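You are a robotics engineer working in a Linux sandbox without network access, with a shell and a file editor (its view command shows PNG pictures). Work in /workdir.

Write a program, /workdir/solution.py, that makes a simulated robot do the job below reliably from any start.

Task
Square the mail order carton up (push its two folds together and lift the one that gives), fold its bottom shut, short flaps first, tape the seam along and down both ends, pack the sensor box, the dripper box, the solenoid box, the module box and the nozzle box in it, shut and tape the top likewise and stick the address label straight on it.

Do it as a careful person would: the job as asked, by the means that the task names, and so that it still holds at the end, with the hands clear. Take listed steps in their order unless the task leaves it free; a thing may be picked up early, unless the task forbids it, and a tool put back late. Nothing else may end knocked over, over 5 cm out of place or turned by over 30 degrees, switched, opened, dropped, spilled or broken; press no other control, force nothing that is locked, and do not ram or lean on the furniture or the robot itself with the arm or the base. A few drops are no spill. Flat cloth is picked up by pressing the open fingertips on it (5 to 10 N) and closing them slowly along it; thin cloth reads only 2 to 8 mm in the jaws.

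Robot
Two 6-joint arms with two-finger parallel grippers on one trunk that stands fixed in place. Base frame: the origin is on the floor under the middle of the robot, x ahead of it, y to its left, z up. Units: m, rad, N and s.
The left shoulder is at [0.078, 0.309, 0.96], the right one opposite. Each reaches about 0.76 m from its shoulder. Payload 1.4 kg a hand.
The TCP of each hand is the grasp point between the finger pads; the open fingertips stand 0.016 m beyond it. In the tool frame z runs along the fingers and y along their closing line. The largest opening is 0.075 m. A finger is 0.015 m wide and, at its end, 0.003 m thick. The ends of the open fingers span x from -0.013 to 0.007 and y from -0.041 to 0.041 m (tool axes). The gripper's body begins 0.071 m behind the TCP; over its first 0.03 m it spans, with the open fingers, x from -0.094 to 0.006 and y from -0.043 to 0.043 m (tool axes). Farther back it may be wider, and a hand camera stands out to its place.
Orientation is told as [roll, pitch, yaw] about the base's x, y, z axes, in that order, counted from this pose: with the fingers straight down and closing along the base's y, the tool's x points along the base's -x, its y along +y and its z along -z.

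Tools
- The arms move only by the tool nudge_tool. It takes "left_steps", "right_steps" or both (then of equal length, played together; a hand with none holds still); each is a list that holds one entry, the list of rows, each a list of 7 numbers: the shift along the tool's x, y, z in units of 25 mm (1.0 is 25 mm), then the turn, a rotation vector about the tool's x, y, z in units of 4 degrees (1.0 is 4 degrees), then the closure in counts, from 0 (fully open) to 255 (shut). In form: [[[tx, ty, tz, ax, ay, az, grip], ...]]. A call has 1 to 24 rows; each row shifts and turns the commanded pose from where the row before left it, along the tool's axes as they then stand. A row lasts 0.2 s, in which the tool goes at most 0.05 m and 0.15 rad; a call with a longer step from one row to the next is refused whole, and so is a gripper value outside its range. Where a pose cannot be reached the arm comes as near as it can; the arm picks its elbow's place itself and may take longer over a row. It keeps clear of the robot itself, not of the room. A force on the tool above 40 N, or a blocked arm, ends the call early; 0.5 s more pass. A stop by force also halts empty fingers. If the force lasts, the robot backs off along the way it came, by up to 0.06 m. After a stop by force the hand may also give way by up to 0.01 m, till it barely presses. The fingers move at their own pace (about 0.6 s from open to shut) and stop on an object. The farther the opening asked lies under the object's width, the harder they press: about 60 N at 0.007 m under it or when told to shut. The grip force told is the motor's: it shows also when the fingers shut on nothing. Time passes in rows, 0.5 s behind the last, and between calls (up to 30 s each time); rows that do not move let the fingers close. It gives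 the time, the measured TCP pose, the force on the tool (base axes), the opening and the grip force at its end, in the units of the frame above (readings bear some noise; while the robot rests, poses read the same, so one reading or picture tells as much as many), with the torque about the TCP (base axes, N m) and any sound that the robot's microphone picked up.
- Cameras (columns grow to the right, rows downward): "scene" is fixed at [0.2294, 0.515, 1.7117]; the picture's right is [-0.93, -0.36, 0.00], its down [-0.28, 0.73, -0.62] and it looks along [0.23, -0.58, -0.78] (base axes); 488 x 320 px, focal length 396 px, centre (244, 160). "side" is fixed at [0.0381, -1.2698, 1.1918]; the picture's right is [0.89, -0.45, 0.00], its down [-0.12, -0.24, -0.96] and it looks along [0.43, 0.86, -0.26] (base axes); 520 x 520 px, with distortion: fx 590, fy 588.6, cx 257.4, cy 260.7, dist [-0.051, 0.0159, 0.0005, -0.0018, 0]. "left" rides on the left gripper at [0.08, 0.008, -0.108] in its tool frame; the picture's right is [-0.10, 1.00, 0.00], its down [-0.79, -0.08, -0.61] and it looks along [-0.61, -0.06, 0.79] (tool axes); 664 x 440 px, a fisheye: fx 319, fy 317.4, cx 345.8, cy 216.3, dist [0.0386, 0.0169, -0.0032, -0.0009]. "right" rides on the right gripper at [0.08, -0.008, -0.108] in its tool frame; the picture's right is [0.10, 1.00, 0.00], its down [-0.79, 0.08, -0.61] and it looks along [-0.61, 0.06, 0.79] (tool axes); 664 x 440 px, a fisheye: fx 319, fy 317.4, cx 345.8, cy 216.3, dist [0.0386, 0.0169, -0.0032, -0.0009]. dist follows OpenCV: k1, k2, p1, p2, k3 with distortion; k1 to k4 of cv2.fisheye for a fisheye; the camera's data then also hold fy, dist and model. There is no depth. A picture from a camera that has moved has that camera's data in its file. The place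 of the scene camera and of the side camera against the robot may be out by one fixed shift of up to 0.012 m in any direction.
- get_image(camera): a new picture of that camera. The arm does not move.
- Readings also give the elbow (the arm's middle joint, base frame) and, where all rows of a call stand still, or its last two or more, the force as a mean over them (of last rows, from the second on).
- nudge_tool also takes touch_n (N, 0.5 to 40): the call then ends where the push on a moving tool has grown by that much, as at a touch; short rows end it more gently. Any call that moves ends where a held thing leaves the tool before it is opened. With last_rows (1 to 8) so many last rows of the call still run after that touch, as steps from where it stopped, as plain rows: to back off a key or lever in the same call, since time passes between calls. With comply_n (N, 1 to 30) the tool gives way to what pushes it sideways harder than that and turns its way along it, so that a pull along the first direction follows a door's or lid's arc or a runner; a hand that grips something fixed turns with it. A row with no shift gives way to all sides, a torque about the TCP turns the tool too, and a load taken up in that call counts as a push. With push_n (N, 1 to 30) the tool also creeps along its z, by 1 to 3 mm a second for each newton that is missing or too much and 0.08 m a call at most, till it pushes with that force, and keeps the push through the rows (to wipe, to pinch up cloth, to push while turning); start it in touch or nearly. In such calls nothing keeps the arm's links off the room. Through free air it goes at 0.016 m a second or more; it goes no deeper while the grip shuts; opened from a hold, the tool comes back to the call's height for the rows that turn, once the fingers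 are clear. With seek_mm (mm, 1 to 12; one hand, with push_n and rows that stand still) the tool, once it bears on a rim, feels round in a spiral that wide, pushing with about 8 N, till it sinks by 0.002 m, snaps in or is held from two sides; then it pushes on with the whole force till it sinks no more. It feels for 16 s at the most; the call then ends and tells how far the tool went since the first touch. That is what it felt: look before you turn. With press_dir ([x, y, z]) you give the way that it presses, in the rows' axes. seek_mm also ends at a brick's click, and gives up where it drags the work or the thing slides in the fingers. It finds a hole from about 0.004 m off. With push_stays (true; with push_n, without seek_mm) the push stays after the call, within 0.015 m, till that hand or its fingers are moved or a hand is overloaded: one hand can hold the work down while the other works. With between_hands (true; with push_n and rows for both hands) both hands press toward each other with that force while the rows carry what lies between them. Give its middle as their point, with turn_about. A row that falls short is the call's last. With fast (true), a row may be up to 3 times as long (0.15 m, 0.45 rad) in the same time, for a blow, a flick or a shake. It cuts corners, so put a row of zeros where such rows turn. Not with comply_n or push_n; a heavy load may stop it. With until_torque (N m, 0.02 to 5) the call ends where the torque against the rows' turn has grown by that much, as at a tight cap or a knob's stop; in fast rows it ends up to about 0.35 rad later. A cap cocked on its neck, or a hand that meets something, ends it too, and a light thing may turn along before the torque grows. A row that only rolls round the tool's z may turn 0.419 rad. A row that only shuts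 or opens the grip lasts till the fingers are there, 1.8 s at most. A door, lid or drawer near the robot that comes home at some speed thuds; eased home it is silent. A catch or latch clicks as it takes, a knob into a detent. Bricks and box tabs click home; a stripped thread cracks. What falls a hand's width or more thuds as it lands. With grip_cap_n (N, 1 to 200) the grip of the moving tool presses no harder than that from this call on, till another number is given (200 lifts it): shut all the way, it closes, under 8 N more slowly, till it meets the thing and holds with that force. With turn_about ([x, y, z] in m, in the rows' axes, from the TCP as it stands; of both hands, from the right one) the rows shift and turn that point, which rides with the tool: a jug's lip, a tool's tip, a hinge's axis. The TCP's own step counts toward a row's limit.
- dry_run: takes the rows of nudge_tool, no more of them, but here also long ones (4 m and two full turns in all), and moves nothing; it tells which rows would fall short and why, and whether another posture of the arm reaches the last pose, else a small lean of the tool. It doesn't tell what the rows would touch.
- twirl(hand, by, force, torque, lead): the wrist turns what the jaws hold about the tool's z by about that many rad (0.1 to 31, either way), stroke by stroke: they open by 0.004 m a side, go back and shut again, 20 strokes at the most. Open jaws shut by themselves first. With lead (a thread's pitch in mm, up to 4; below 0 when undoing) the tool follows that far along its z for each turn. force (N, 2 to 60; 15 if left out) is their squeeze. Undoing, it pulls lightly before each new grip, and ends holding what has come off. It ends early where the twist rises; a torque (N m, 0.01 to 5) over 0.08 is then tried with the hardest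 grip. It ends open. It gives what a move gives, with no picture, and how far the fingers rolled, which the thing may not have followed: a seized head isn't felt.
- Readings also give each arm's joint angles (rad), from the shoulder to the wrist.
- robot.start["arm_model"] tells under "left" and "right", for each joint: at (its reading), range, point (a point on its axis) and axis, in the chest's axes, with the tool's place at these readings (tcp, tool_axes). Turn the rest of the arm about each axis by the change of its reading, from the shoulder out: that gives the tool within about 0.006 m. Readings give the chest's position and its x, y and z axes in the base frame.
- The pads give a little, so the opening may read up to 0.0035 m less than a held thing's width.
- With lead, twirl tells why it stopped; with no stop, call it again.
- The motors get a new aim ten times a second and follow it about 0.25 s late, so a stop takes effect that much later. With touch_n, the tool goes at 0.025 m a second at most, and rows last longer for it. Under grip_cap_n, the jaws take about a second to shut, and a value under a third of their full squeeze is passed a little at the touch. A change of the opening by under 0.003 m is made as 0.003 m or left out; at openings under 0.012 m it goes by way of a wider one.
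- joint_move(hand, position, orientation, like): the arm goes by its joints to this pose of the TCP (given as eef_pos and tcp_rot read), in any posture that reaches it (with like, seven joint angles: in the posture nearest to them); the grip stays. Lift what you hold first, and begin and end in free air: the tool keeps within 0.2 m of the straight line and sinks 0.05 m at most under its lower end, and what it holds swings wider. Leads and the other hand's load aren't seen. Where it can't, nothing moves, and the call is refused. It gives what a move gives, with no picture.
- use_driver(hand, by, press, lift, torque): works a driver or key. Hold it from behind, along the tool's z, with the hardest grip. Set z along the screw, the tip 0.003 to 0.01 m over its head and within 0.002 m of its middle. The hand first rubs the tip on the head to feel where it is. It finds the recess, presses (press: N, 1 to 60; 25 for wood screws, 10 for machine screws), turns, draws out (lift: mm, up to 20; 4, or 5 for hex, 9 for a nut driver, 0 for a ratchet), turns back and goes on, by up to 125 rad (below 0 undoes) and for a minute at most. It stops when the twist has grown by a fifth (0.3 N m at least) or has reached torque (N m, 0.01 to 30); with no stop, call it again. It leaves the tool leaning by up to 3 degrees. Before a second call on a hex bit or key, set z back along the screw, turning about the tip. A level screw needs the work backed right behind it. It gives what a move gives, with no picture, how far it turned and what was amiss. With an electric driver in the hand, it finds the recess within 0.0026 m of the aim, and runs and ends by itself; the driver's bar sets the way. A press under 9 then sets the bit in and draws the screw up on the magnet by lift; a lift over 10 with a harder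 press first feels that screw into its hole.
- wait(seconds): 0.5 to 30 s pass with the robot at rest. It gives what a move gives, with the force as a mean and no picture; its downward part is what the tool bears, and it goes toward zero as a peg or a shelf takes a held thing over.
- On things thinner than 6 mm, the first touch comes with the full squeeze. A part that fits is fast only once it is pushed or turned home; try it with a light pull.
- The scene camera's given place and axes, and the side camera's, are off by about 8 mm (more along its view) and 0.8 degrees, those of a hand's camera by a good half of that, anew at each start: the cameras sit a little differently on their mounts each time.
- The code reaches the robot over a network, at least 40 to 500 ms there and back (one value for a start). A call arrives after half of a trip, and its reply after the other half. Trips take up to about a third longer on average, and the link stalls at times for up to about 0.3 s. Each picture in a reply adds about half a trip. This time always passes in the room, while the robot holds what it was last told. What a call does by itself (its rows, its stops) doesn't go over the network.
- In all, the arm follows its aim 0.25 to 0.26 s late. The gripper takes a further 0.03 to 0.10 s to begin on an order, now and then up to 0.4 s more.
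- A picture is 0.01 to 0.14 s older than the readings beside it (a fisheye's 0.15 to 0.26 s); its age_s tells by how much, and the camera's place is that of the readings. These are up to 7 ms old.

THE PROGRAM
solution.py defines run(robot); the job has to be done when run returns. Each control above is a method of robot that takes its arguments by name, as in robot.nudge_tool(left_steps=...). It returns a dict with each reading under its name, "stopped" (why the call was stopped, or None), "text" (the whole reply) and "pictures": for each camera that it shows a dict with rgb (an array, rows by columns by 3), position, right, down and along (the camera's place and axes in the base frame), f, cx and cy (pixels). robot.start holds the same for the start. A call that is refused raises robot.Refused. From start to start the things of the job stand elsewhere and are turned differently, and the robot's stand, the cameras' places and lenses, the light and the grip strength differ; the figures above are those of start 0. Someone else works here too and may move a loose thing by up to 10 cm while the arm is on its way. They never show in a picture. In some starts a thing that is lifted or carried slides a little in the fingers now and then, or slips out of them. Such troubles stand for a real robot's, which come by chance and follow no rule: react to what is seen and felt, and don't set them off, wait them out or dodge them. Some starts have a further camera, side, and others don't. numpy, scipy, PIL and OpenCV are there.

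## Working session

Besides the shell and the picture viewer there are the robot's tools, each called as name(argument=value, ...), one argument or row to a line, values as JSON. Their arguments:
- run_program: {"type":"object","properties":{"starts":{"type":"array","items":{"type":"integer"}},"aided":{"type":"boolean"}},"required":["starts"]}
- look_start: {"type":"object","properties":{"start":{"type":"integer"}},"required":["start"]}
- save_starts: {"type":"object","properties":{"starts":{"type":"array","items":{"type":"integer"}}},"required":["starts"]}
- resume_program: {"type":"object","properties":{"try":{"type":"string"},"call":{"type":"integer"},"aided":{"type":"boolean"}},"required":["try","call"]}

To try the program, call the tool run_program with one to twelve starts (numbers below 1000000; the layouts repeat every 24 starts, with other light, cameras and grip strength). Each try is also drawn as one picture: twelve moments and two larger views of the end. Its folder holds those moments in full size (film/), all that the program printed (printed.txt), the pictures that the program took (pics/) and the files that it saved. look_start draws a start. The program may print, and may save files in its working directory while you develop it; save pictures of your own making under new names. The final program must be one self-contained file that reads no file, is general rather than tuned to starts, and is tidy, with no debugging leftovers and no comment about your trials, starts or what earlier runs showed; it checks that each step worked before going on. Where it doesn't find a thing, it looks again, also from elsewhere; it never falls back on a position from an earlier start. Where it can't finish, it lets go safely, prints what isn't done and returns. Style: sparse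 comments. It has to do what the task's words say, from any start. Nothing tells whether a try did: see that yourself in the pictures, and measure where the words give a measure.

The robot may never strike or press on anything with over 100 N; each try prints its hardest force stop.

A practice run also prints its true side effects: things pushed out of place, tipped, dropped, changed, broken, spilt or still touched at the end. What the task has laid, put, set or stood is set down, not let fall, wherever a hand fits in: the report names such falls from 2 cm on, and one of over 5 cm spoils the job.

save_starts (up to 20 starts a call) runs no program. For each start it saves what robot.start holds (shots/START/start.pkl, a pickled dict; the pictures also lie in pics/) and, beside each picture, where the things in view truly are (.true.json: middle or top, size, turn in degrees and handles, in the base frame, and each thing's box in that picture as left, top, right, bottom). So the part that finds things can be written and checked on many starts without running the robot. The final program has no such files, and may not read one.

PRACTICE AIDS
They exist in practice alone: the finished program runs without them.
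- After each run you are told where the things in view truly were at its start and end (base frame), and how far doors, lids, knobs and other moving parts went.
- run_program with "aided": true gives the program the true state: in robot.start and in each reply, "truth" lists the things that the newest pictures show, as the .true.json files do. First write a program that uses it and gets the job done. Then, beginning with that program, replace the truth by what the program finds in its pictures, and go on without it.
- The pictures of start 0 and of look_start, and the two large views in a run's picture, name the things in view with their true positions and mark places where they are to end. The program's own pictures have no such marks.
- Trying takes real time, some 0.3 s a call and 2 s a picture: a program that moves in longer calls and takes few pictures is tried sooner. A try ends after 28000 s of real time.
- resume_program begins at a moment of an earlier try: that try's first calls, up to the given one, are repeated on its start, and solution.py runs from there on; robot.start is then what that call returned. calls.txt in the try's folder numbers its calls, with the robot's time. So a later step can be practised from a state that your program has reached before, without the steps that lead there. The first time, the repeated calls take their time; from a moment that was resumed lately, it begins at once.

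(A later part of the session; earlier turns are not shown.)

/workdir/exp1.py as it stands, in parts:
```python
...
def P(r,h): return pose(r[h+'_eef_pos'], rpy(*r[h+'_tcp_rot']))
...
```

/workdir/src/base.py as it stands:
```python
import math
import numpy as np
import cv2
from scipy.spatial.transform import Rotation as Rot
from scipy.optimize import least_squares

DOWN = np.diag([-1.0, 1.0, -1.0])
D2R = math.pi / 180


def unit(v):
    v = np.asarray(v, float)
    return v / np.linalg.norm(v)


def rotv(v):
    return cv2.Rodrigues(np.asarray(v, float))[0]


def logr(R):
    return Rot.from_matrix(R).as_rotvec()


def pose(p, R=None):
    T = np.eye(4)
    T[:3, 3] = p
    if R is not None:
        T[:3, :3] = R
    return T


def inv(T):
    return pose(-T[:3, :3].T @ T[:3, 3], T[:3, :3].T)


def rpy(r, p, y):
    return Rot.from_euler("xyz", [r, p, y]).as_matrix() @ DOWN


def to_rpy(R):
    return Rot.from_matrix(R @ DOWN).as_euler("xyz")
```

run_program(
  starts=[0],
  aided=true,
)

```text
start 0: the program ran to its end; ended at 28 s after 33 calls; force stops 0; side effects: none; picture: runs/003_start0/film.png
truly, at the start (base frame, m): mail order carton middle [0.53, -0.195, 0.742], turned -90.0 degrees; sensor box middle [0.725, -0.097, 0.76], turned -152.0 degrees; mail order carton inside top [0.485, -0.195, 0.828], turned -90.0 degrees; dripper box middle [0.408, 0.034, 0.757], turned 169.0 degrees; solenoid box middle [0.668, 0.163, 0.76], turned 23.0 degrees; module box middle [0.424, 0.176, 0.756], turned -95.0 degrees; nozzle box middle [0.62, -0.018, 0.755], turned 13.0 degrees; address label middle [0.705, 0.045, 0.815], turned -90.0 degrees; mail order carton front bottom flap middle [0.436, -0.195, 0.742], turned to 0.0 degrees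 (shut 90.0, open 0.0); mail order carton left bottom flap middle [0.44, -0.16, 0.749], turned to 0.0 degrees (shut 90.0, open 0.0); mail order carton back bottom flap middle [0.436, -0.365, 0.752], turned to 0.0 degrees (shut 90.0, open 0.0); mail order carton left wall middle [0.53, -0.16, 0.749], turned to 2.0 degrees (shut 90.0, open 0.0); mail order carton right bottom flap middle [0.44, -0.4, 0.745], turned to -0.0 degrees (shut 90.0, open 0.0); mail order carton back wall middle [0.53, -0.365, 0.752], turned to 178.0 degrees (shut 90.0, open 0.0); mail order carton right wall middle [0.53, -0.4, 0.745], turned to 2.0 degrees (shut 90.0, open 0.0); mail order carton left top flap middle [0.62, -0.16, 0.749], turned to 0.0 degrees (shut 90.0, open 0.0)
truly, at the end (base frame, m): mail order carton middle [0.53, -0.195, 0.742], turned -90.0 degrees; sensor box middle [0.725, -0.097, 0.76], turned -152.0 degrees; mail order carton inside top [0.485, -0.195, 0.828], turned -90.0 degrees; dripper box middle [0.408, 0.034, 0.757], turned 169.0 degrees; solenoid box middle [0.668, 0.163, 0.76], turned 23.0 degrees; module box middle [0.424, 0.176, 0.756], turned -95.0 degrees; nozzle box middle [0.62, -0.018, 0.755], turned 13.0 degrees; address label middle [0.705, 0.045, 0.815], turned -90.0 degrees; label feeder middle [0.731, 0.045, 0.777], turned -90.0 degrees; mail order carton back bottom flap middle [0.436, -0.365, 0.752], turned to 0.0 degrees (shut 90.0, open 0.0); mail order carton right bottom flap middle [0.44, -0.4, 0.745], turned to -0.0 degrees (shut 90.0, open 0.0); mail order carton back wall middle [0.53, -0.365, 0.752], turned to 178.0 degrees (shut 90.0, open 0.0); mail order carton left top flap middle [0.62, -0.16, 0.749], turned to 0.0 degrees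 (shut 90.0, open 0.0); mail order carton left wall middle [0.53, -0.16, 0.749], turned to 2.0 degrees (shut 90.0, open 0.0); mail order carton right wall middle [0.53, -0.4, 0.745], turned to 2.0 degrees (shut 90.0, open 0.0); mail order carton front bottom flap middle [0.436, -0.195, 0.742], turned to 0.0 degrees (shut 90.0, open 0.0)
truly, parts that move: mail order carton front bottom flap turns from 90 (shut) to 0 (open) degrees: 0 at the start, 0 to 0 on the way, 0 at the end; mail order carton left bottom flap turns from 90 (shut) to 0 (open) degrees: 0 at the start, 0 to 0 on the way, 0 at the end; mail order carton back bottom flap turns from 90 (shut) to 0 (open) degrees: 0 at the start, 0 to 0 on the way, 0 at the end; mail order carton left wall turns from 90 (shut) to 0 (open) degrees: 2 at the start, 2 to 2 on the way, 2 at the end; mail order carton right bottom flap turns from 90 (shut) to 0 (open) degrees: -0 at the start, -0 to -0 on the way, -0 at the end; mail order carton back wall turns from 90 (shut) to 0 (open) degrees: 178 at the start, 178 to 178 on the way, 178 at the end; mail order carton right wall turns from 90 (shut) to 0 (open) degrees: 2 at the start, 2 to 2 on the way, 2 at the end; mail order carton left top flap turns from 90 (shut) to 0 (open) degrees: 0 at the start, 0 to 0 on the way, 0 at the end
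ipper_force', 'left_joint angles', 'left_elbow', 'right_eef_pos', 'right_tcp_rot', 'right_contact_force', 'right_mean force', 'right_moment', 'right_finger_gap', 'right_gripper_force', 'right_joint angles', 'right_elbow', "right joints allow a turn about the tool's z of", 'chest position', 'chest axes', 'truth', 'pictures'])
[0.3331, -0.2217, 0.9762] [0.005, -0.011, 0.007] 3.2 [-5.4, -1.2, -2.1]
[0.346, -0.2188, 0.9767] [0.007, -0.021, 0.007] 4.0 [-5.4, -1.6, -2.2]
[0.3572, -0.219, 0.9776] [0.009, -0.028, 0.002] 4.8 [-6.1, 0.5, -3.1]
[0.3535, -0.2195, 0.9758] [0.005, -0.016, 0.004] 5.6 [3.5, 0.3, 2.2]
[0.3406, -0.2215, 0.9726] [0.0, 0.009, 0.007] 6.4 [4.9, 1.1, 1.9]
[0.3302, -0.2233, 0.9739] [0.0, 0.012, 0.007] 7.2 [5.1, 1.5, 1.3]
[0.45, -0.55, 0.93] [0, 0, -30] -> [0.4378, -0.5147, 0.9453] [ -0.2  -2.6 -27.4] None [-8.7, 4.5, -2.8] 1.094480276107788
img 0.8942267894744873
[0.5, -0.6, 0.86] [0, 0, -30] -> [0.4435, -0.5192, 0.9375] [ -0.2  -2.7 -27.2] None [-7.4, 4.7, -3.2] 0.4072408676147461
img 0.5754482746124268
[0.5, -0.52, 0.84] [-25, -10, -30] -> [0.4857, -0.5043, 0.8337] [-21.8  -5.2 -28.2] None [-9.0, 2.4, -0.8] 0.7965567111968994
img 0.6711971759796143
[0.42, -0.58, 0.86] [0, 10, -30] -> [0.4465, -0.5708, 0.856] [-11.2  -0.6 -33.7] None [-7.8, 4.4, -0.8] 0.5930294990539551
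img 0.6257205009460449
[0.5, -0.45, 0.97] [0, 0, 0] -> [0.4574, -0.5434, 0.8566] [ -8.    1.4 -26.2] None [-1.7, 1.9, -3.6] 0.5190587043762207
img 0.6256885528564453
[0.62, -0.3, 0.95] [0, -25, 0] -> [0.5794, -0.3498, 0.9629] [ -0.7 -21.3  -4.2] None [-1.6, 0.1, -0.4] 0.9999158382415771
img 0.7362277507781982
[0.66, -0.3, 0.92] [0, -35, 0] -> [0.6455, -0.2995, 0.9194] [  0.2 -32.1  -0.4] None [-4.0, 0.1, -0.8] 0.579512357711792
img 0.6091561317443848
[0.6, -0.5, 1.1] [0, -70, -30] -> [0.608, -0.496, 1.0709] [  2.  -67.8 -30.3] None [7.0, -2.9, 2.5] 1.0054652690887451
img 0.6869170665740967
[0.35, -0.35, 0.97] [0, 0, 0] -> [0.3679, -0.3516, 0.9742] [-1.7 -4.7 -3.1] None [3.2, -0.5, 0.3] 1.2873308658599854
img 0.7802762985229492
[0.5, 0.15, 0.95] [0, -10, -20] -> [0.5076, 0.1471, 0.9566] [ -0.2 -13.2 -21. ] None [-6.9, 2.3, -3.3] 1.1679553985595703
img 0.8149442672729492
[0.6, 0.08, 0.87] [0, -35, -15] -> [0.5827, 0.0882, 0.8688] [  0.  -30.4 -15.5] None [1.2, -0.2, 1.4] 0.7077181339263916
img 0.6424779891967773
taken
right hand would fall short: row 1 (row 1: joint 4 at its end (1 is at the shoulder); short by 0.392 m and 0.0 rad; no clear posture reaches the last pose from here)
```

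```bash
cd /workdir; ls runs/003_start0 runs/003_start0/*/ | head -80; head -c 3500 runs/003_start0/printed.txt; cat runs/003_start0/calls.txt | cut -c1-150 | head -20
```

```text
runs/003_start0:
calls.txt
film
film.png
log.pkl
pics
printed.txt
solution.py

runs/003_start0/film/:
00_0s.png
01_6s.png
02_6s.png
03_11s.png
04_11s.png
05_17s.png
06_17s.png
07_23s.png
08_23s.png
09_28s.png
10_28s.png
11_28s.png

runs/003_start0/pics/:
000_left.json
000_left.png
000_right.json
000_right.png
000_scene.json
000_scene.png
000_side.json
000_side.png
012_right.json
012_right.png
014_right.json
014_right.png
017_right.json
017_right.png
019_right.json
019_right.png
021_right.json
021_right.png
024_right.json
024_right.png
026_right.json
026_right.png
028_right.json
028_right.png
031_right.json
031_right.png
033_left.json
033_left.png
035_left.json
035_left.png
036_scene.json
036_scene.png
/workdir/runs/003_start0 ['.link', 'solution.py', 'printed.txt', 'pics'] ['Refused', 'start']
dict_keys(['stopped', 'text', 'time_s', 'left_eef_pos', 'left_tcp_rot', 'left_contact_force', 'left_moment', 'left_finger_gap', 'left_gripper_force', 'left_joint angles', 'left_elbow', 'right_eef_pos', 'right_tcp_rot', 'right_contact_force', 'right_moment', 'right_finger_gap', 'right_gripper_force', 'right_joint angles', 'right_elbow', 'chest position', 'chest axes', 'truth', 'pictures', 'arm_model'])
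0.47323131561279297 [0.3284, -0.2221, 0.9769] [0.003, -0.008, 0.01] 0.8 []
0.3628690242767334 [0.3284, -0.2221, 0.9769] [0.003, -0.008, 0.01] 1.6 []
0.39252805709838867 [0.3284, -0.2221, 0.9769] [0.003, -0.008, 0.01] 2.4 []
time_s: 2.4
left_eef_pos: [0.2799, 0.4304, 0.9552]
left_tcp_rot: [-0.014, 0.021, 0.016]
left_contact_force: [0.4, 0.1, 0.2]
left_mean force: [-0.29, -0.28, 0.0]
left_moment: [-0.01, 0.02, -0.01]
left_finger_gap: 0.075
left_gripper_force: 0.0
left_joint angles: [-0.464, 0.113, 0.0, 1.808, 1.244, 1.567, -0.449]
left_elbow: [0.1048, 0.3219, 1.222]
right_eef_pos: [0.3284, -0.2221, 0.9769]
right_tcp_rot: [0.003, -0.008, 0.01]
right_contact_force: [0.6, 0.6, 0.2]
right_mean force: [0.15, -0.26, -0.09]
right_moment: [0.02, 0.02, 0.02]
right_finger_gap: 0.075
right_gripper_force: 0.1
right_joint angles: [0.244, 0.18, 0.0, 1.639, 1.312, 1.569, 0.236]
right_elbow: [0.125, -0.284, 1.22]
right joints allow a turn about the tool's z of: [1.92, -2.443]
chest position: [-0.0002, -0.0001, 0.96]
chest axes: [[1.0, 0.0, 0.0], [0.0, 1.0, 0.0], [0.0, 0.0, 1.0]]
dict_keys(['stopped', 'text', 'time_s', 'left_eef_pos', 'left_tcp_rot', 'left_contact_force', 'left_mean force', 'left_moment', 'left_finger_gap', 'left_gripper_force', 'left_joint angles', 'left_elbow', 'right_eef_pos', 'right_tcp_rot', 'right_contact_force', 'right_mean force', 'right_moment', 'right_finger_gap', 'right_gripper_force', 'right_joint angles', 'right_elbow', "right joints allow a turn about the tool's z of", 'chest position', 'chest axes', 'truth', 'pictures'])
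[0.3331, -0.2217, 0.9762] [0.005, -0.011, 0.007] 3.2 [-5.4, -1.2, -2.1]
[0.346, -0.2188, 0.9767] [0.007, -0.021, 0.007] 4.0 [-5.4, -1.6, -2.2]
[0.3572, -0.219, 0.9776] [0.009, -0.028, 0.002] 4.8 [-6.1, 0.5, -3.1]
[0.3535, -0.2195, 0.9758] [0.005, -0.016, 0.004] 5.6 [3.5, 0.3, 2.2]
[0.3406, -0.2215, 0.9726] [0.0, 0.009, 0.007] 6.4 [4.9, 1.1, 1.9]
[0.3302, -0.2233, 0.9739] [0.0, 0.012, 0.007] 7.2 [5.1, 1.5, 1.3]
[0.45, -0.55, 0.93] [0, 0, -30] -> [0.4378, -0.5147, 0.9453] [ -0.2  -2.6 -27.4] None [-8.7, 4.5, -2.8] 1.094480276107788
img 0.8942267894744873
[0.5, -0.6, 0.86] [0, 0, -30] -> [0.4435, -0.5192, 0.9375] [ -0.2  -2.7 -27.2] None [-7.4, 4.7, -3.2] 0.4072408676147461
img 0.5754482746124268
[0.5, -0.52, 0.84] [-25, -10, -30] -> [0.4857, -0.5043, 0.8337] [-21.8  -5.2 -28.2] None [-9.0, 2.4, -0.8] 0.7965567111968994
img 0.6711971759796143
[0.42, -0.58, 0.86] [0, 10, -30] -> [0.4465, -0.5708, 0.856] [-11.2  -0.6 -33.7] None [-7.8, 4.4, -0.8] 0.5930294990539551
img 0.6257205009460449
[0.5, -0.45, 0.97] [0, 0, 0] -> [0.4574, -0.5434, 0.8566] [ -8.    1.4 -26.2] None [-1.7, 1.9, -3.6] 0.5190587043762207
img 0.6256885528564453
[0.62, -0.3, 0.95] [0, -25, 0] -> [0.5794, -0.3498, 0.9629] [ -0.7 -21.3  -4.2] None [-1.6, 0.1, -0.4] 0.9999158382415771
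img 0.7362277507781982
[0.66, -0.3, 0.92] [0, -35, 0] -> [0.6455, -0.2995, 0.9194] [  0.2 -32.1  -0.4] None [-4.0, 0.1, -0.8] 0.579512357711792
img 0.6091561317443848
[0.6, -0.5,1 0.8 s nudge_tool
2 1.6 s nudge_tool
3 2.4 s nudge_tool
4 3.2 s nudge_tool
5 4.0 s nudge_tool
6 4.8 s nudge_tool
7 5.6 s nudge_tool
8 6.4 s nudge_tool
9 7.2 s nudge_tool
10 9.6 s nudge_tool
11 9.7 s get_image
12 10.5 s nudge_tool
13 10.7 s get_image
14 12.3 s nudge_tool
15 12.4 s get_image
16 13.6 s nudge_tool
17 13.7 s get_image
18 14.9 s nudge_tool
19 15.0 s get_image
20 17.0 s nudge_tool
```

```bash
cd /workdir; cat > mont.py <<'EOF'
import sys,cv2,numpy as np,os
# usage: mont.py out cols width files...
out,cols,w=sys.argv[1],int(sys.argv[2]),int(sys.argv[3])
ims=[]
for f in sys.argv[4:]:
    crop=None
    if '@' in f: f,c=f.split('@'); crop=[int(x) for x in c.split(',')]
    im=cv2.imread(f)
    if crop: im=im[crop[1]:crop[3],crop[0]:crop[2]]
    s=w/im.shape[1]
    im=cv2.resize(im,None,fx=s,fy=s,interpolation=cv2.INTER_AREA if s<1 else cv2.INTER_CUBIC)
    cv2.putText(im,os.path.basename(f)[:-4],(4,14),0,0.5,(0,255,255),1)
    ims.append(im)
rows=[]
for i in range(0,len(ims),cols):
    r=ims[i:i+cols]; h=max(x.shape[0] for x in r)
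    row=np.zeros((h,w*cols,3),np.uint8)
    for k,x in enumerate(r): row[:x.shape[0],k*w:k*w+x.shape[1]]=x[:,:w]
    rows.append(row)
cv2.imwrite(out,np.vstack(rows))
EOF
R=runs/003_start0/pics; python3 mont.py tmp/m.png 3 560 $R/0{12,17,19,21,24,26,28}_right.png $R/03{3,5}_left.png
python3 -c "
import pickle
L=pickle.load(open('runs/003_start0/log.pkl','rb'))
for q in L: print(q['text'][:200] if q is L[0] else '', [t['name'].replace('mail order ','') for t in q['truth']])
print(L[-2]['truth'][7:9]); print(L[0].keys())
"
```

```text
taken ['carton', 'sensor box', 'carton inside', 'dripper box', 'solenoid box', 'module box', 'nozzle box', 'address label', 'carton right bottom flap', 'carton back bottom flap', 'carton right wall', 'red tape gun', 'carton back wall', 'carton right top flap', 'carton back top flap', 'carton front bottom flap']
 ['carton', 'sensor box', 'carton inside', 'dripper box', 'solenoid box', 'module box', 'nozzle box', 'address label', 'carton right bottom flap', 'carton back bottom flap', 'carton right wall', 'red tape gun', 'carton back wall', 'carton right top flap', 'carton back top flap', 'carton front bottom flap']
 ['carton', 'sensor box', 'carton inside', 'dripper box', 'solenoid box', 'module box', 'nozzle box', 'address label', 'carton right wall', 'carton right bottom flap', 'red tape gun', 'carton back wall', 'carton back bottom flap', 'carton right top flap', 'carton back top flap', 'carton front bottom flap']
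 ['carton', 'sensor box', 'carton inside', 'dripper box', 'solenoid box', 'module box', 'nozzle box', 'address label', 'red tape gun', 'carton right bottom flap', 'carton right wall', 'carton back bottom flap', 'carton back wall', 'carton right top flap', 'carton back top flap', 'carton front bottom flap']
 ['carton', 'sensor box', 'carton inside', 'dripper box', 'solenoid box', 'module box', 'nozzle box', 'address label', 'red tape gun', 'carton right bottom flap', 'carton right wall', 'carton back bottom flap', 'carton back wall', 'carton right top flap', 'carton back top flap', 'carton front bottom flap']
 ['carton', 'sensor box', 'carton inside', 'dripper box', 'solenoid box', 'module box', 'nozzle box', 'address label', 'carton back wall', 'carton back top flap', 'carton right wall', 'carton right top flap', 'carton back bottom flap', 'carton right bottom flap', 'carton front top flap', 'carton left wall']
 ['carton', 'sensor box', 'carton inside', 'dripper box', 'solenoid box', 'module box', 'nozzle box', 'address label', 'carton back top flap', 'carton right top flap', 'carton front top flap', 'carton back wall', 'carton left top flap', 'carton right wall', 'carton left wall', 'carton back bottom flap']
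 ['carton', 'sensor box', 'carton inside', 'dripper box', 'solenoid box', 'module box', 'nozzle box', 'address label', 'red tape gun', 'carton right top flap', 'carton back top flap', 'carton right wall', 'carton back wall', 'carton right bottom flap', 'carton back bottom flap', 'carton front top flap']
 ['carton', 'sensor box', 'carton inside', 'dripper box', 'solenoid box', 'module box', 'nozzle box', 'address label', 'carton back bottom flap', 'carton right bottom flap', 'carton back wall', 'carton right wall', 'carton front bottom flap', 'carton left bottom flap', 'carton left wall', 'carton back top flap']
 ['carton', 'sensor box', 'carton inside', 'dripper box', 'solenoid box', 'module box', 'nozzle box', 'address label', 'carton back bottom flap', 'carton right bottom flap', 'carton back wall', 'carton right wall', 'carton front bottom flap', 'carton left bottom flap', 'label feeder', 'carton left wall']
 ['carton', 'sensor box', 'carton inside', 'dripper box', 'solenoid box', 'module box', 'nozzle box', 'address label', 'label feeder', 'carton back bottom flap', 'carton right bottom flap', 'carton back wall', 'carton left top flap', 'carton left wall', 'carton right wall', 'carton front bottom flap']
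 ['carton', 'sensor box', 'carton inside', 'dripper box', 'solenoid box', 'module box', 'nozzle box', 'address label', 'label feeder', 'carton back bottom flap', 'carton right bottom flap', 'carton back wall', 'carton left top flap', 'carton left wall', 'carton right wall', 'carton front bottom flap']
[{'name': 'address label', 'centre': [0.705, 0.045, 0.815], 'size': [0.076, 0.114, 0.0], 'yaw': -90.0, 'tilt': 0, 'foot_top_z': [0.814, 0.816]}, {'name': 'label feeder', 'centre': [0.731, 0.045, 0.777], 'size': [0.12, 0.118, 0.075], 'yaw': -90.0, 'tilt': 0, 'foot_top_z': [0.74, 0.815]}]
dict_keys(['stopped', 'text', 'taken', 'truth', 'pictures'])
```

View /workdir/tmp/m.png

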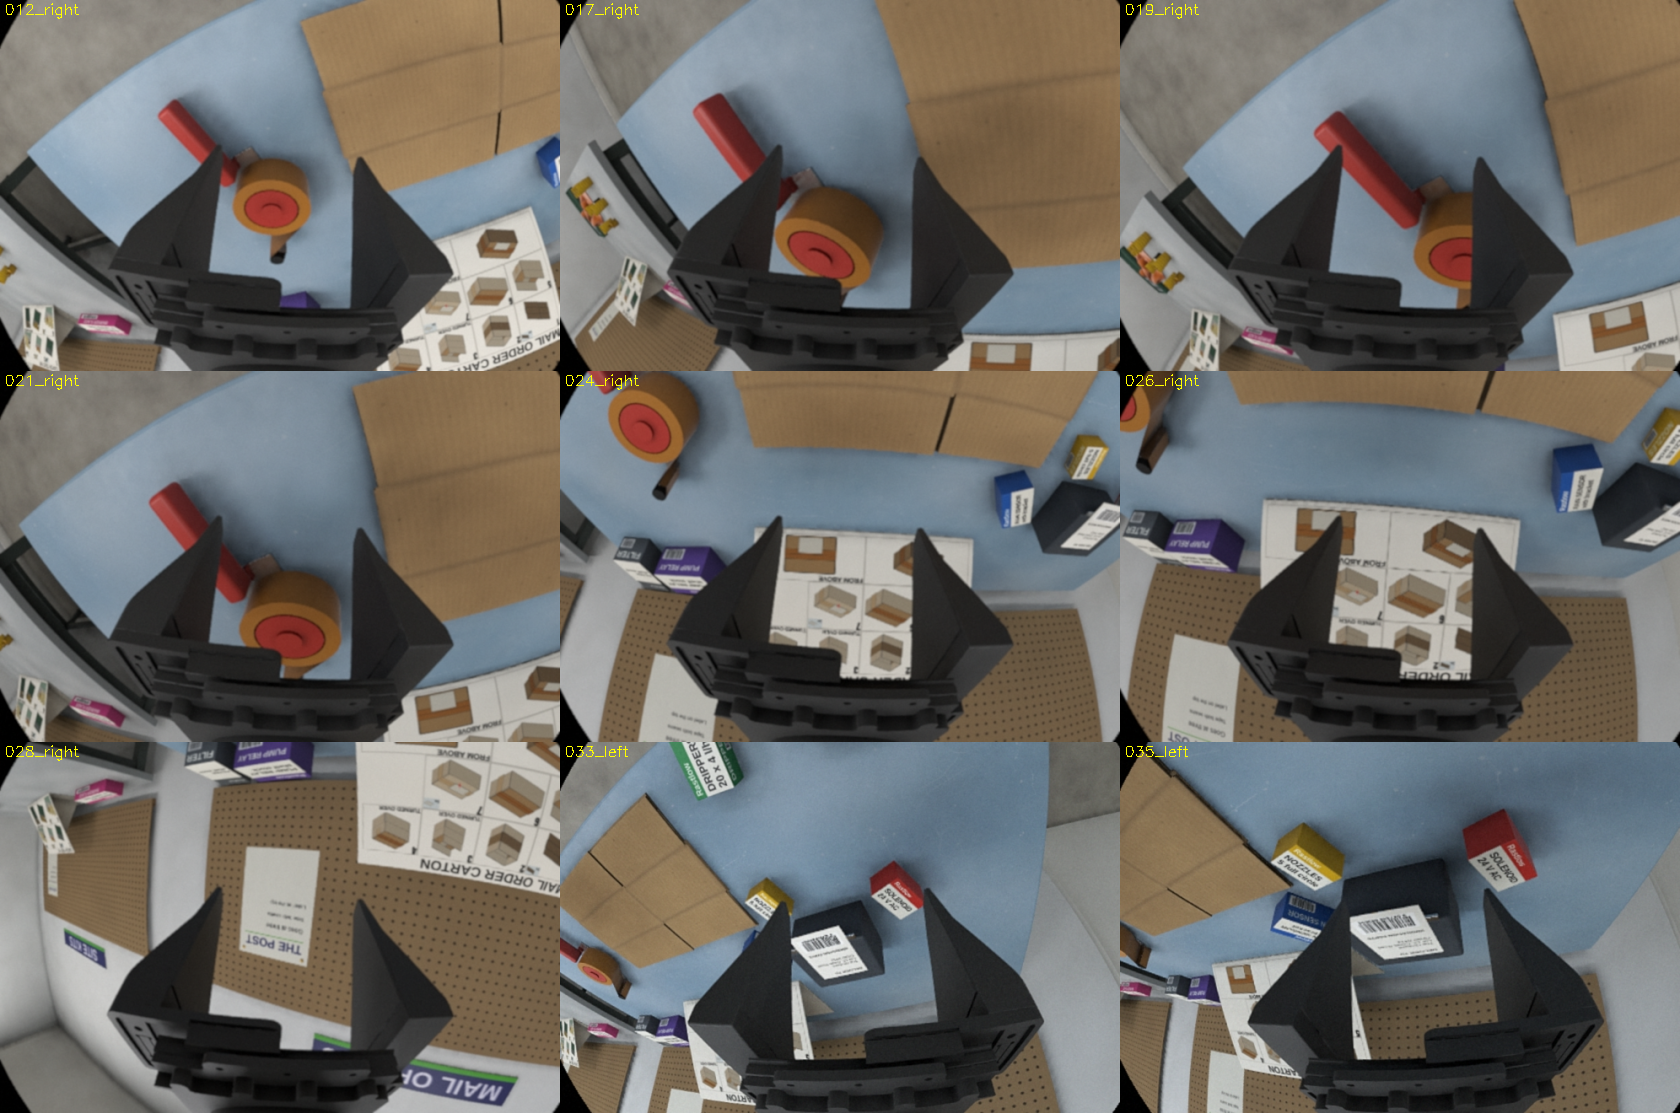

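```bash
cd /workdir; python3 -c "
import pickle,cv2
L=pickle.load(open('runs/003_start0/log.pkl','rb'))
print([t for t in L[0]['truth'] if 'gun' in t['name']])
for s in range(24):
    d=pickle.load(open(f'shots/{s}/start.pkl','rb'))
    for c in d['pictures']: cv2.imwrite(f'tmp/r{s}_{c}.png',d['pictures'][c]['rgb'][...,::-1])
"
python3 mont.py tmp/m.png 3 540 tmp/r0_side.png@280,320,480,440 tmp/r11_side.png@230,280,490,400 tmp/r9_side.png@200,320,460,470 tmp/r16_side.png@240,210,400,290 tmp/r18_side.png@160,160,320,240 tmp/r22_side.png@250,370,520,490 tmp/r8_scene.png@280,190,460,320 tmp/r4_scene.png@300,190,460,320 runs/003_start0/pics/012_right.png@170,100,420,330 tmp/r12_scene.png@280,40,488,220 tmp/r8_scene.png@300,0,488,200 tmp/r4_scene.png@290,0,488,210
```

```text
[{'name': 'red tape gun', 'centre': [0.564, -0.616, 0.769], 'size': [0.307, 0.125, 0.058], 'yaw': 10.0, 'tilt': 0, 'foot_top_z': [0.74, 0.798], 'handles': [[0.475, -0.649, 0.769]]}]
```

View /workdir/tmp/m.png

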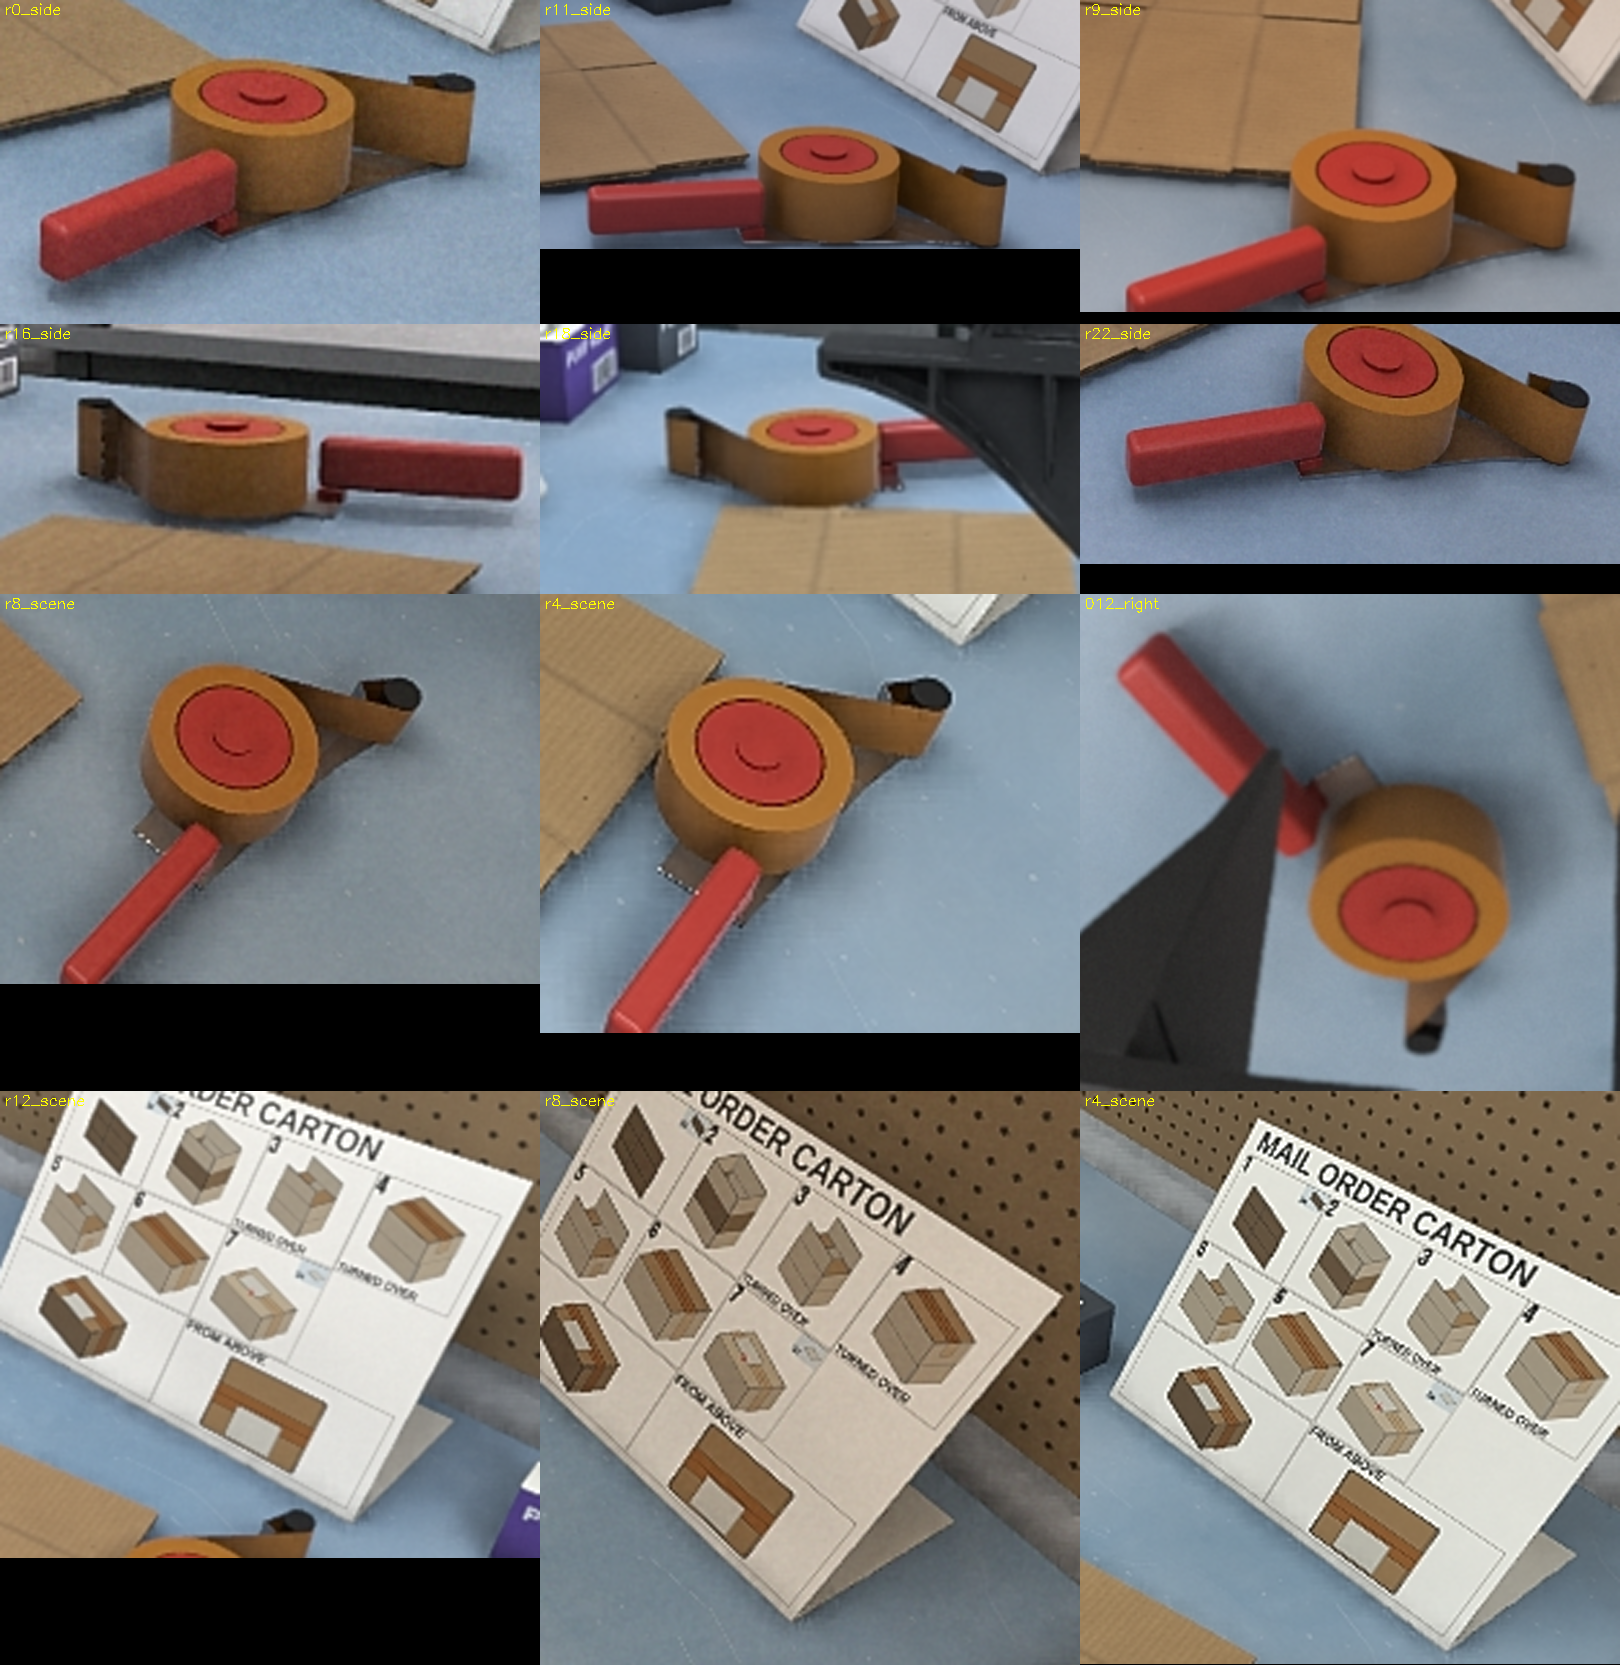

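```bash
cd /workdir; cat > tmp/k.py <<'EOF'
import pickle,sys
exec(open('src/base.py').read())
np.set_printoptions(precision=4,suppress=True,linewidth=160)
for s in (0,1,5):
  d=pickle.load(open(f'shots/{s}/start.pkl','rb'))
  for h in ('left','right'):
    m=d['arm_model'][h]
    q=np.array(m['at']); P=np.array(m['point']); A=np.array(m['axis'])
    T=pose(m['tcp'],np.array(m['tool_axes']).T)
    # unwind to zero
    ref=np.array([0,0,0,np.pi/2,np.pi/2,np.pi/2,0])
    M=np.eye(4); pts=[];axs=[]
    for i in range(7):
        pts.append((M@np.append(P[i],1))[:3]); axs.append(M[:3,:3]@A[i])
        if i==2: continue
        R=rotv(unit(A[i])*(ref[i]-q[i])); M=M@pose(P[i]-R@P[i],R)
    print(s,h); print(np.hstack([pts,axs])[[0,1,3,4,5,6]]) if s==0 else None; print((M@T)[:3].ravel())
EOF
python3 tmp/k.py
```

```text
0 left
[[ 0.06    0.3    -0.0409  0.      0.     -1.    ]
 [ 0.08    0.3     0.      0.      1.      0.    ]
 [ 0.08    0.3     0.264   0.      1.     -0.    ]
 [ 0.325   0.2999  0.324   0.      1.     -0.    ]
 [ 0.3645  0.3     0.25    1.     -0.     -0.0001]
 [ 0.325   0.3     0.2147  0.0002 -0.0001  1.    ]]
[-1.      0.     -0.0002  0.281  -0.0001  1.      0.0001  0.3     0.0002  0.0001 -1.      0.0837]
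0 right
[[ 0.06   -0.3    -0.0409  0.      0.      1.    ]
 [ 0.08   -0.3     0.     -0.      1.      0.    ]
 [ 0.08   -0.3     0.264  -0.      1.      0.    ]
 [ 0.325  -0.3     0.324  -0.      1.     -0.    ]
 [ 0.3645 -0.3     0.25   -1.     -0.      0.    ]
 [ 0.3251 -0.3     0.2147  0.      0.     -1.    ]]
[-1.      0.0001  0.      0.281   0.      1.      0.     -0.2999  0.      0.     -1.      0.0837]
1 left
[-1.      0.0001 -0.0001  0.281  -0.      1.      0.      0.3     0.0001  0.     -1.      0.0837]
1 right
[-1.     -0.      0.0001  0.2811 -0.      1.      0.     -0.3    -0.0001 -0.     -1.      0.0837]
5 left
[-1.      0.     -0.      0.281   0.      1.     -0.      0.3     0.      0.0001 -1.      0.0837]
5 right
[-1.      0.0001  0.0001  0.281   0.0001  1.     -0.     -0.3    -0.0001 -0.     -1.      0.0837]
```

```bash
cd /workdir; cat > src/kin.py <<'EOF'


# ---------------------------------------------------------------- kinematics
SIDE = {"left": 1.0, "right": -1.0}
UPPER, FORE, FORE_UP, WRIST, HAND, HAND_OFF = 0.264, 0.245, 0.06, 0.074, 0.1663, 0.044
Q_LO = np.array([-2.5, -1.536, -1.30, -3.107, -1.536, -2.059])
Q_HI = np.array([2.5, 2.059, 1.484, -0.035, 1.536, 2.059])


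def rx(a):
    c, s = math.cos(a), math.sin(a)
    return np.array([[1, 0, 0], [0, c, -s], [0, s, c]])


def ry(a):
    c, s = math.cos(a), math.sin(a)
    return np.array([[c, 0, s], [0, 1, 0], [-s, 0, c]])


def rz(a):
    c, s = math.cos(a), math.sin(a)
    return np.array([[c, -s, 0], [s, c, 0], [0, 0, 1]])


def joints_of(hand, angles):
    a, s = angles, -SIDE[hand]
    return np.array([s * a[0], a[1], a[3] - math.pi / 2, a[4] - math.pi / 2, s * (a[5] - math.pi / 2), s * a[6]])


def chain(hand, q):
    """Points on the six joint axes, the axes, and the tool pose."""
    p0 = np.array([0.06, 0.3 * SIDE[hand], 0.96])
    R0 = rz(q[0])
    p1 = p0 + 0.02 * R0[:, 0]
    R1 = R0 @ ry(q[1])
    p2 = p1 + UPPER * R1[:, 2]
    R2 = R1 @ ry(q[2])
    p3 = p2 + FORE * R2[:, 0] + FORE_UP * R2[:, 2]
    R3 = R2 @ ry(q[3])
    p4 = p3 - WRIST * R3[:, 2]
    R = R3 @ rx(-q[4]) @ rz(-q[5]) @ DOWN
    n = R0[:, 1]
    return (np.array([p0, p1, p2, p3, p4, p4]), np.array([[0, 0, 1.0], n, n, n, -R3[:, 0], R[:, 2]]),
            pose(p4 + HAND * R[:, 2] + HAND_OFF * R[:, 0], R))


def fk(hand, q):
    return chain(hand, q)[2]


def jacobian(hand, q):
    pts, axes, T = chain(hand, q)
    return np.vstack([np.cross(axes, T[:3, 3] - pts).T, axes.T])


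def ik(hand, T):
    """Joint angles for a tool pose, and their margin to the arm's limits (below 0: out of reach)."""
    R = T[:3, :3]
    w = T[:3, 3] - HAND * R[:, 2] - HAND_OFF * R[:, 0] - [0.06, 0.3 * SIDE[hand], 0.96]
    q0 = math.atan2(w[1], w[0])
    M = rz(-q0) @ R @ DOWN
    tilt = math.atan2(M[0, 2], M[2, 2])
    q4 = math.asin(max(-1.0, min(1.0, M[1, 2])))
    q5 = -math.atan2(M[1, 0], M[1, 1])
    r = math.hypot(w[0], w[1]) - 0.02 + WRIST * math.sin(tilt)
    z = w[2] + WRIST * math.cos(tilt)
    fore, d = math.hypot(FORE, FORE_UP), math.hypot(r, z)
    bend = math.acos(max(-1.0, min(1.0, (d * d - UPPER ** 2 - fore ** 2) / (2 * UPPER * fore))))
    q1 = math.atan2(r, z) - math.atan2(fore * math.sin(bend), UPPER + fore * math.cos(bend))
    q2 = bend - math.atan2(FORE, FORE_UP)
    q = np.array([q0, q1, q2, tilt - q1 - q2, q4, q5])
    slack = np.minimum(q - Q_LO, Q_HI - q)
    slack[2] = min(Q_HI[2] - q2, 10 * (UPPER + fore - 0.002 - d))
    return q, float(slack.min())
EOF
cat > exp2.py <<'EOF'
import pickle, os, time
def P(r,h): return pose(r[h+'_eef_pos'], rpy(*r[h+'_tcp_rot']))
def rows_of(A,Ts,g):
    rows=[]
    for B in Ts:
        D=inv(A)@B
        rows.append([float(x) for x in [*(D[:3,3]/0.025),*(logr(D[:3,:3])/(4*D2R)),g]]); A=B
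    return rows
def run(robot):
    rng=np.random.default_rng(int(abs(robot.start['right_eef_pos'][1])*1e4))
    log=[]; cmd={}; Q={}
    for h,p in (('right',[0.36,-0.25,1.0]),('left',[0.36,0.2,1.0])):
        r=robot.joint_move(hand=h,position=p,orientation=[0,0,0]); cmd[h]=pose(p,DOWN); Q[h]=ik(h,cmd[h])[0]
        print(r['text'][:300])
    for it in range(36):
        tgt={}
        for h in cmd:
            while True:
                if it%3==2:
                    q=Q[h]+rng.normal(size=6)*0.03; T=fk(h,q)
                    if ik(h,T)[1]>0.05: break
                    continue
                p=np.array([rng.uniform(0.25,0.58),rng.uniform(-0.5,-0.2) if h=='right' else rng.uniform(0.08,0.25),rng.uniform(0.9,1.1)])
                T=pose(p,rpy(rng.uniform(-0.6,0.6)-(0.4 if h=='left' else 0),rng.uniform(-0.7,0.2),rng.uniform(-0.9,0.9)-(0.5 if h=='left' else 0)))
                q,m=ik(h,T)
                cam=T@np.array([0.08,0,-0.108,1]); al=T[:3,:3]@[-0.5,0,0.86]
                if m>0.1 and unit(np.array([0.5,-0.22,0.75])-cam[:3])@al>0.85: break
            tgt[h]=q
        n=1
        while True:
            rows={h:rows_of(cmd[h],[fk(h,Q[h]+(tgt[h]-Q[h])*(i+1)/n) for i in range(n)],0) for h in cmd}
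            a=np.array(rows['left']+rows['right'])
            if np.linalg.norm(a[:,:3],axis=1).max()<1.6 and np.linalg.norm(a[:,3:6],axis=1).max()<1.8: break
            n+=1
        for k in range(0,n,24):
            r=robot.nudge_tool(left_steps=[rows['left'][k:k+24]],right_steps=[rows['right'][k:k+24]])
            ex=r['text'].split('time_s')[0].strip()
            if r['stopped'] or ex: print(it,r['stopped'],ex)
        for h in cmd: Q[h]=tgt[h]; cmd[h]=fk(h,Q[h])
        w=robot.wait(seconds=0.5)
        e=dict(q=dict(Q),r=r,w=w,pic={})
        for h in cmd: e['pic'][h]=robot.get_image(camera=h)['pictures'][h]
        log.append(e)
    pickle.dump((robot.start,log),open('log.pkl','wb'))
EOF
cat > tmp/t.py <<'EOF'
import pickle
exec(open('src/base.py').read()); exec(open('src/kin.py').read())
d=pickle.load(open('shots/3/start.pkl','rb'))
for h in SIDE:
    q=joints_of(h,d['arm_model'][h]['at']); T=fk(h,q); print(T[:3,3],d[h+'_eef_pos'],to_rpy(T[:3,:3]),d[h+'_tcp_rot'],ik(h,T)[0]-q)
rng=np.random.default_rng(0)
e=[]
for i in range(2000):
    q=rng.uniform([-1,-0.3,-1.2,-3,-1.5,-2],[1,1.5,1,-0.1,1.5,2]); q2,m=ik('left',fk('left',q)); e.append(abs(q2-q).max())
print(np.mean(np.array(e)<1e-6))
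EOF
python3 tmp/t.py; cat src/base.py src/kin.py exp2.py > solution.py
```

```text
[0.28733566 0.42479147 1.00901432] [0.2874, 0.4248, 1.0089] [-0.0058587   0.0119154   0.01619859] [-0.005, 0.012, 0.016] [ 2.22044605e-16 -1.38777878e-16  6.66133815e-16 -5.27355937e-16
  7.58941521e-19  1.66533454e-16]
[ 0.29719158 -0.15120038  1.01353567] [0.2972, -0.1513, 1.0137] [ 0.02147479 -0.00182474  0.00881434] [0.021, -0.002, 0.009] [-5.55111512e-17 -8.32667268e-17  0.00000000e+00  5.55111512e-17
  1.73472348e-17 -1.11022302e-16]
0.964
```

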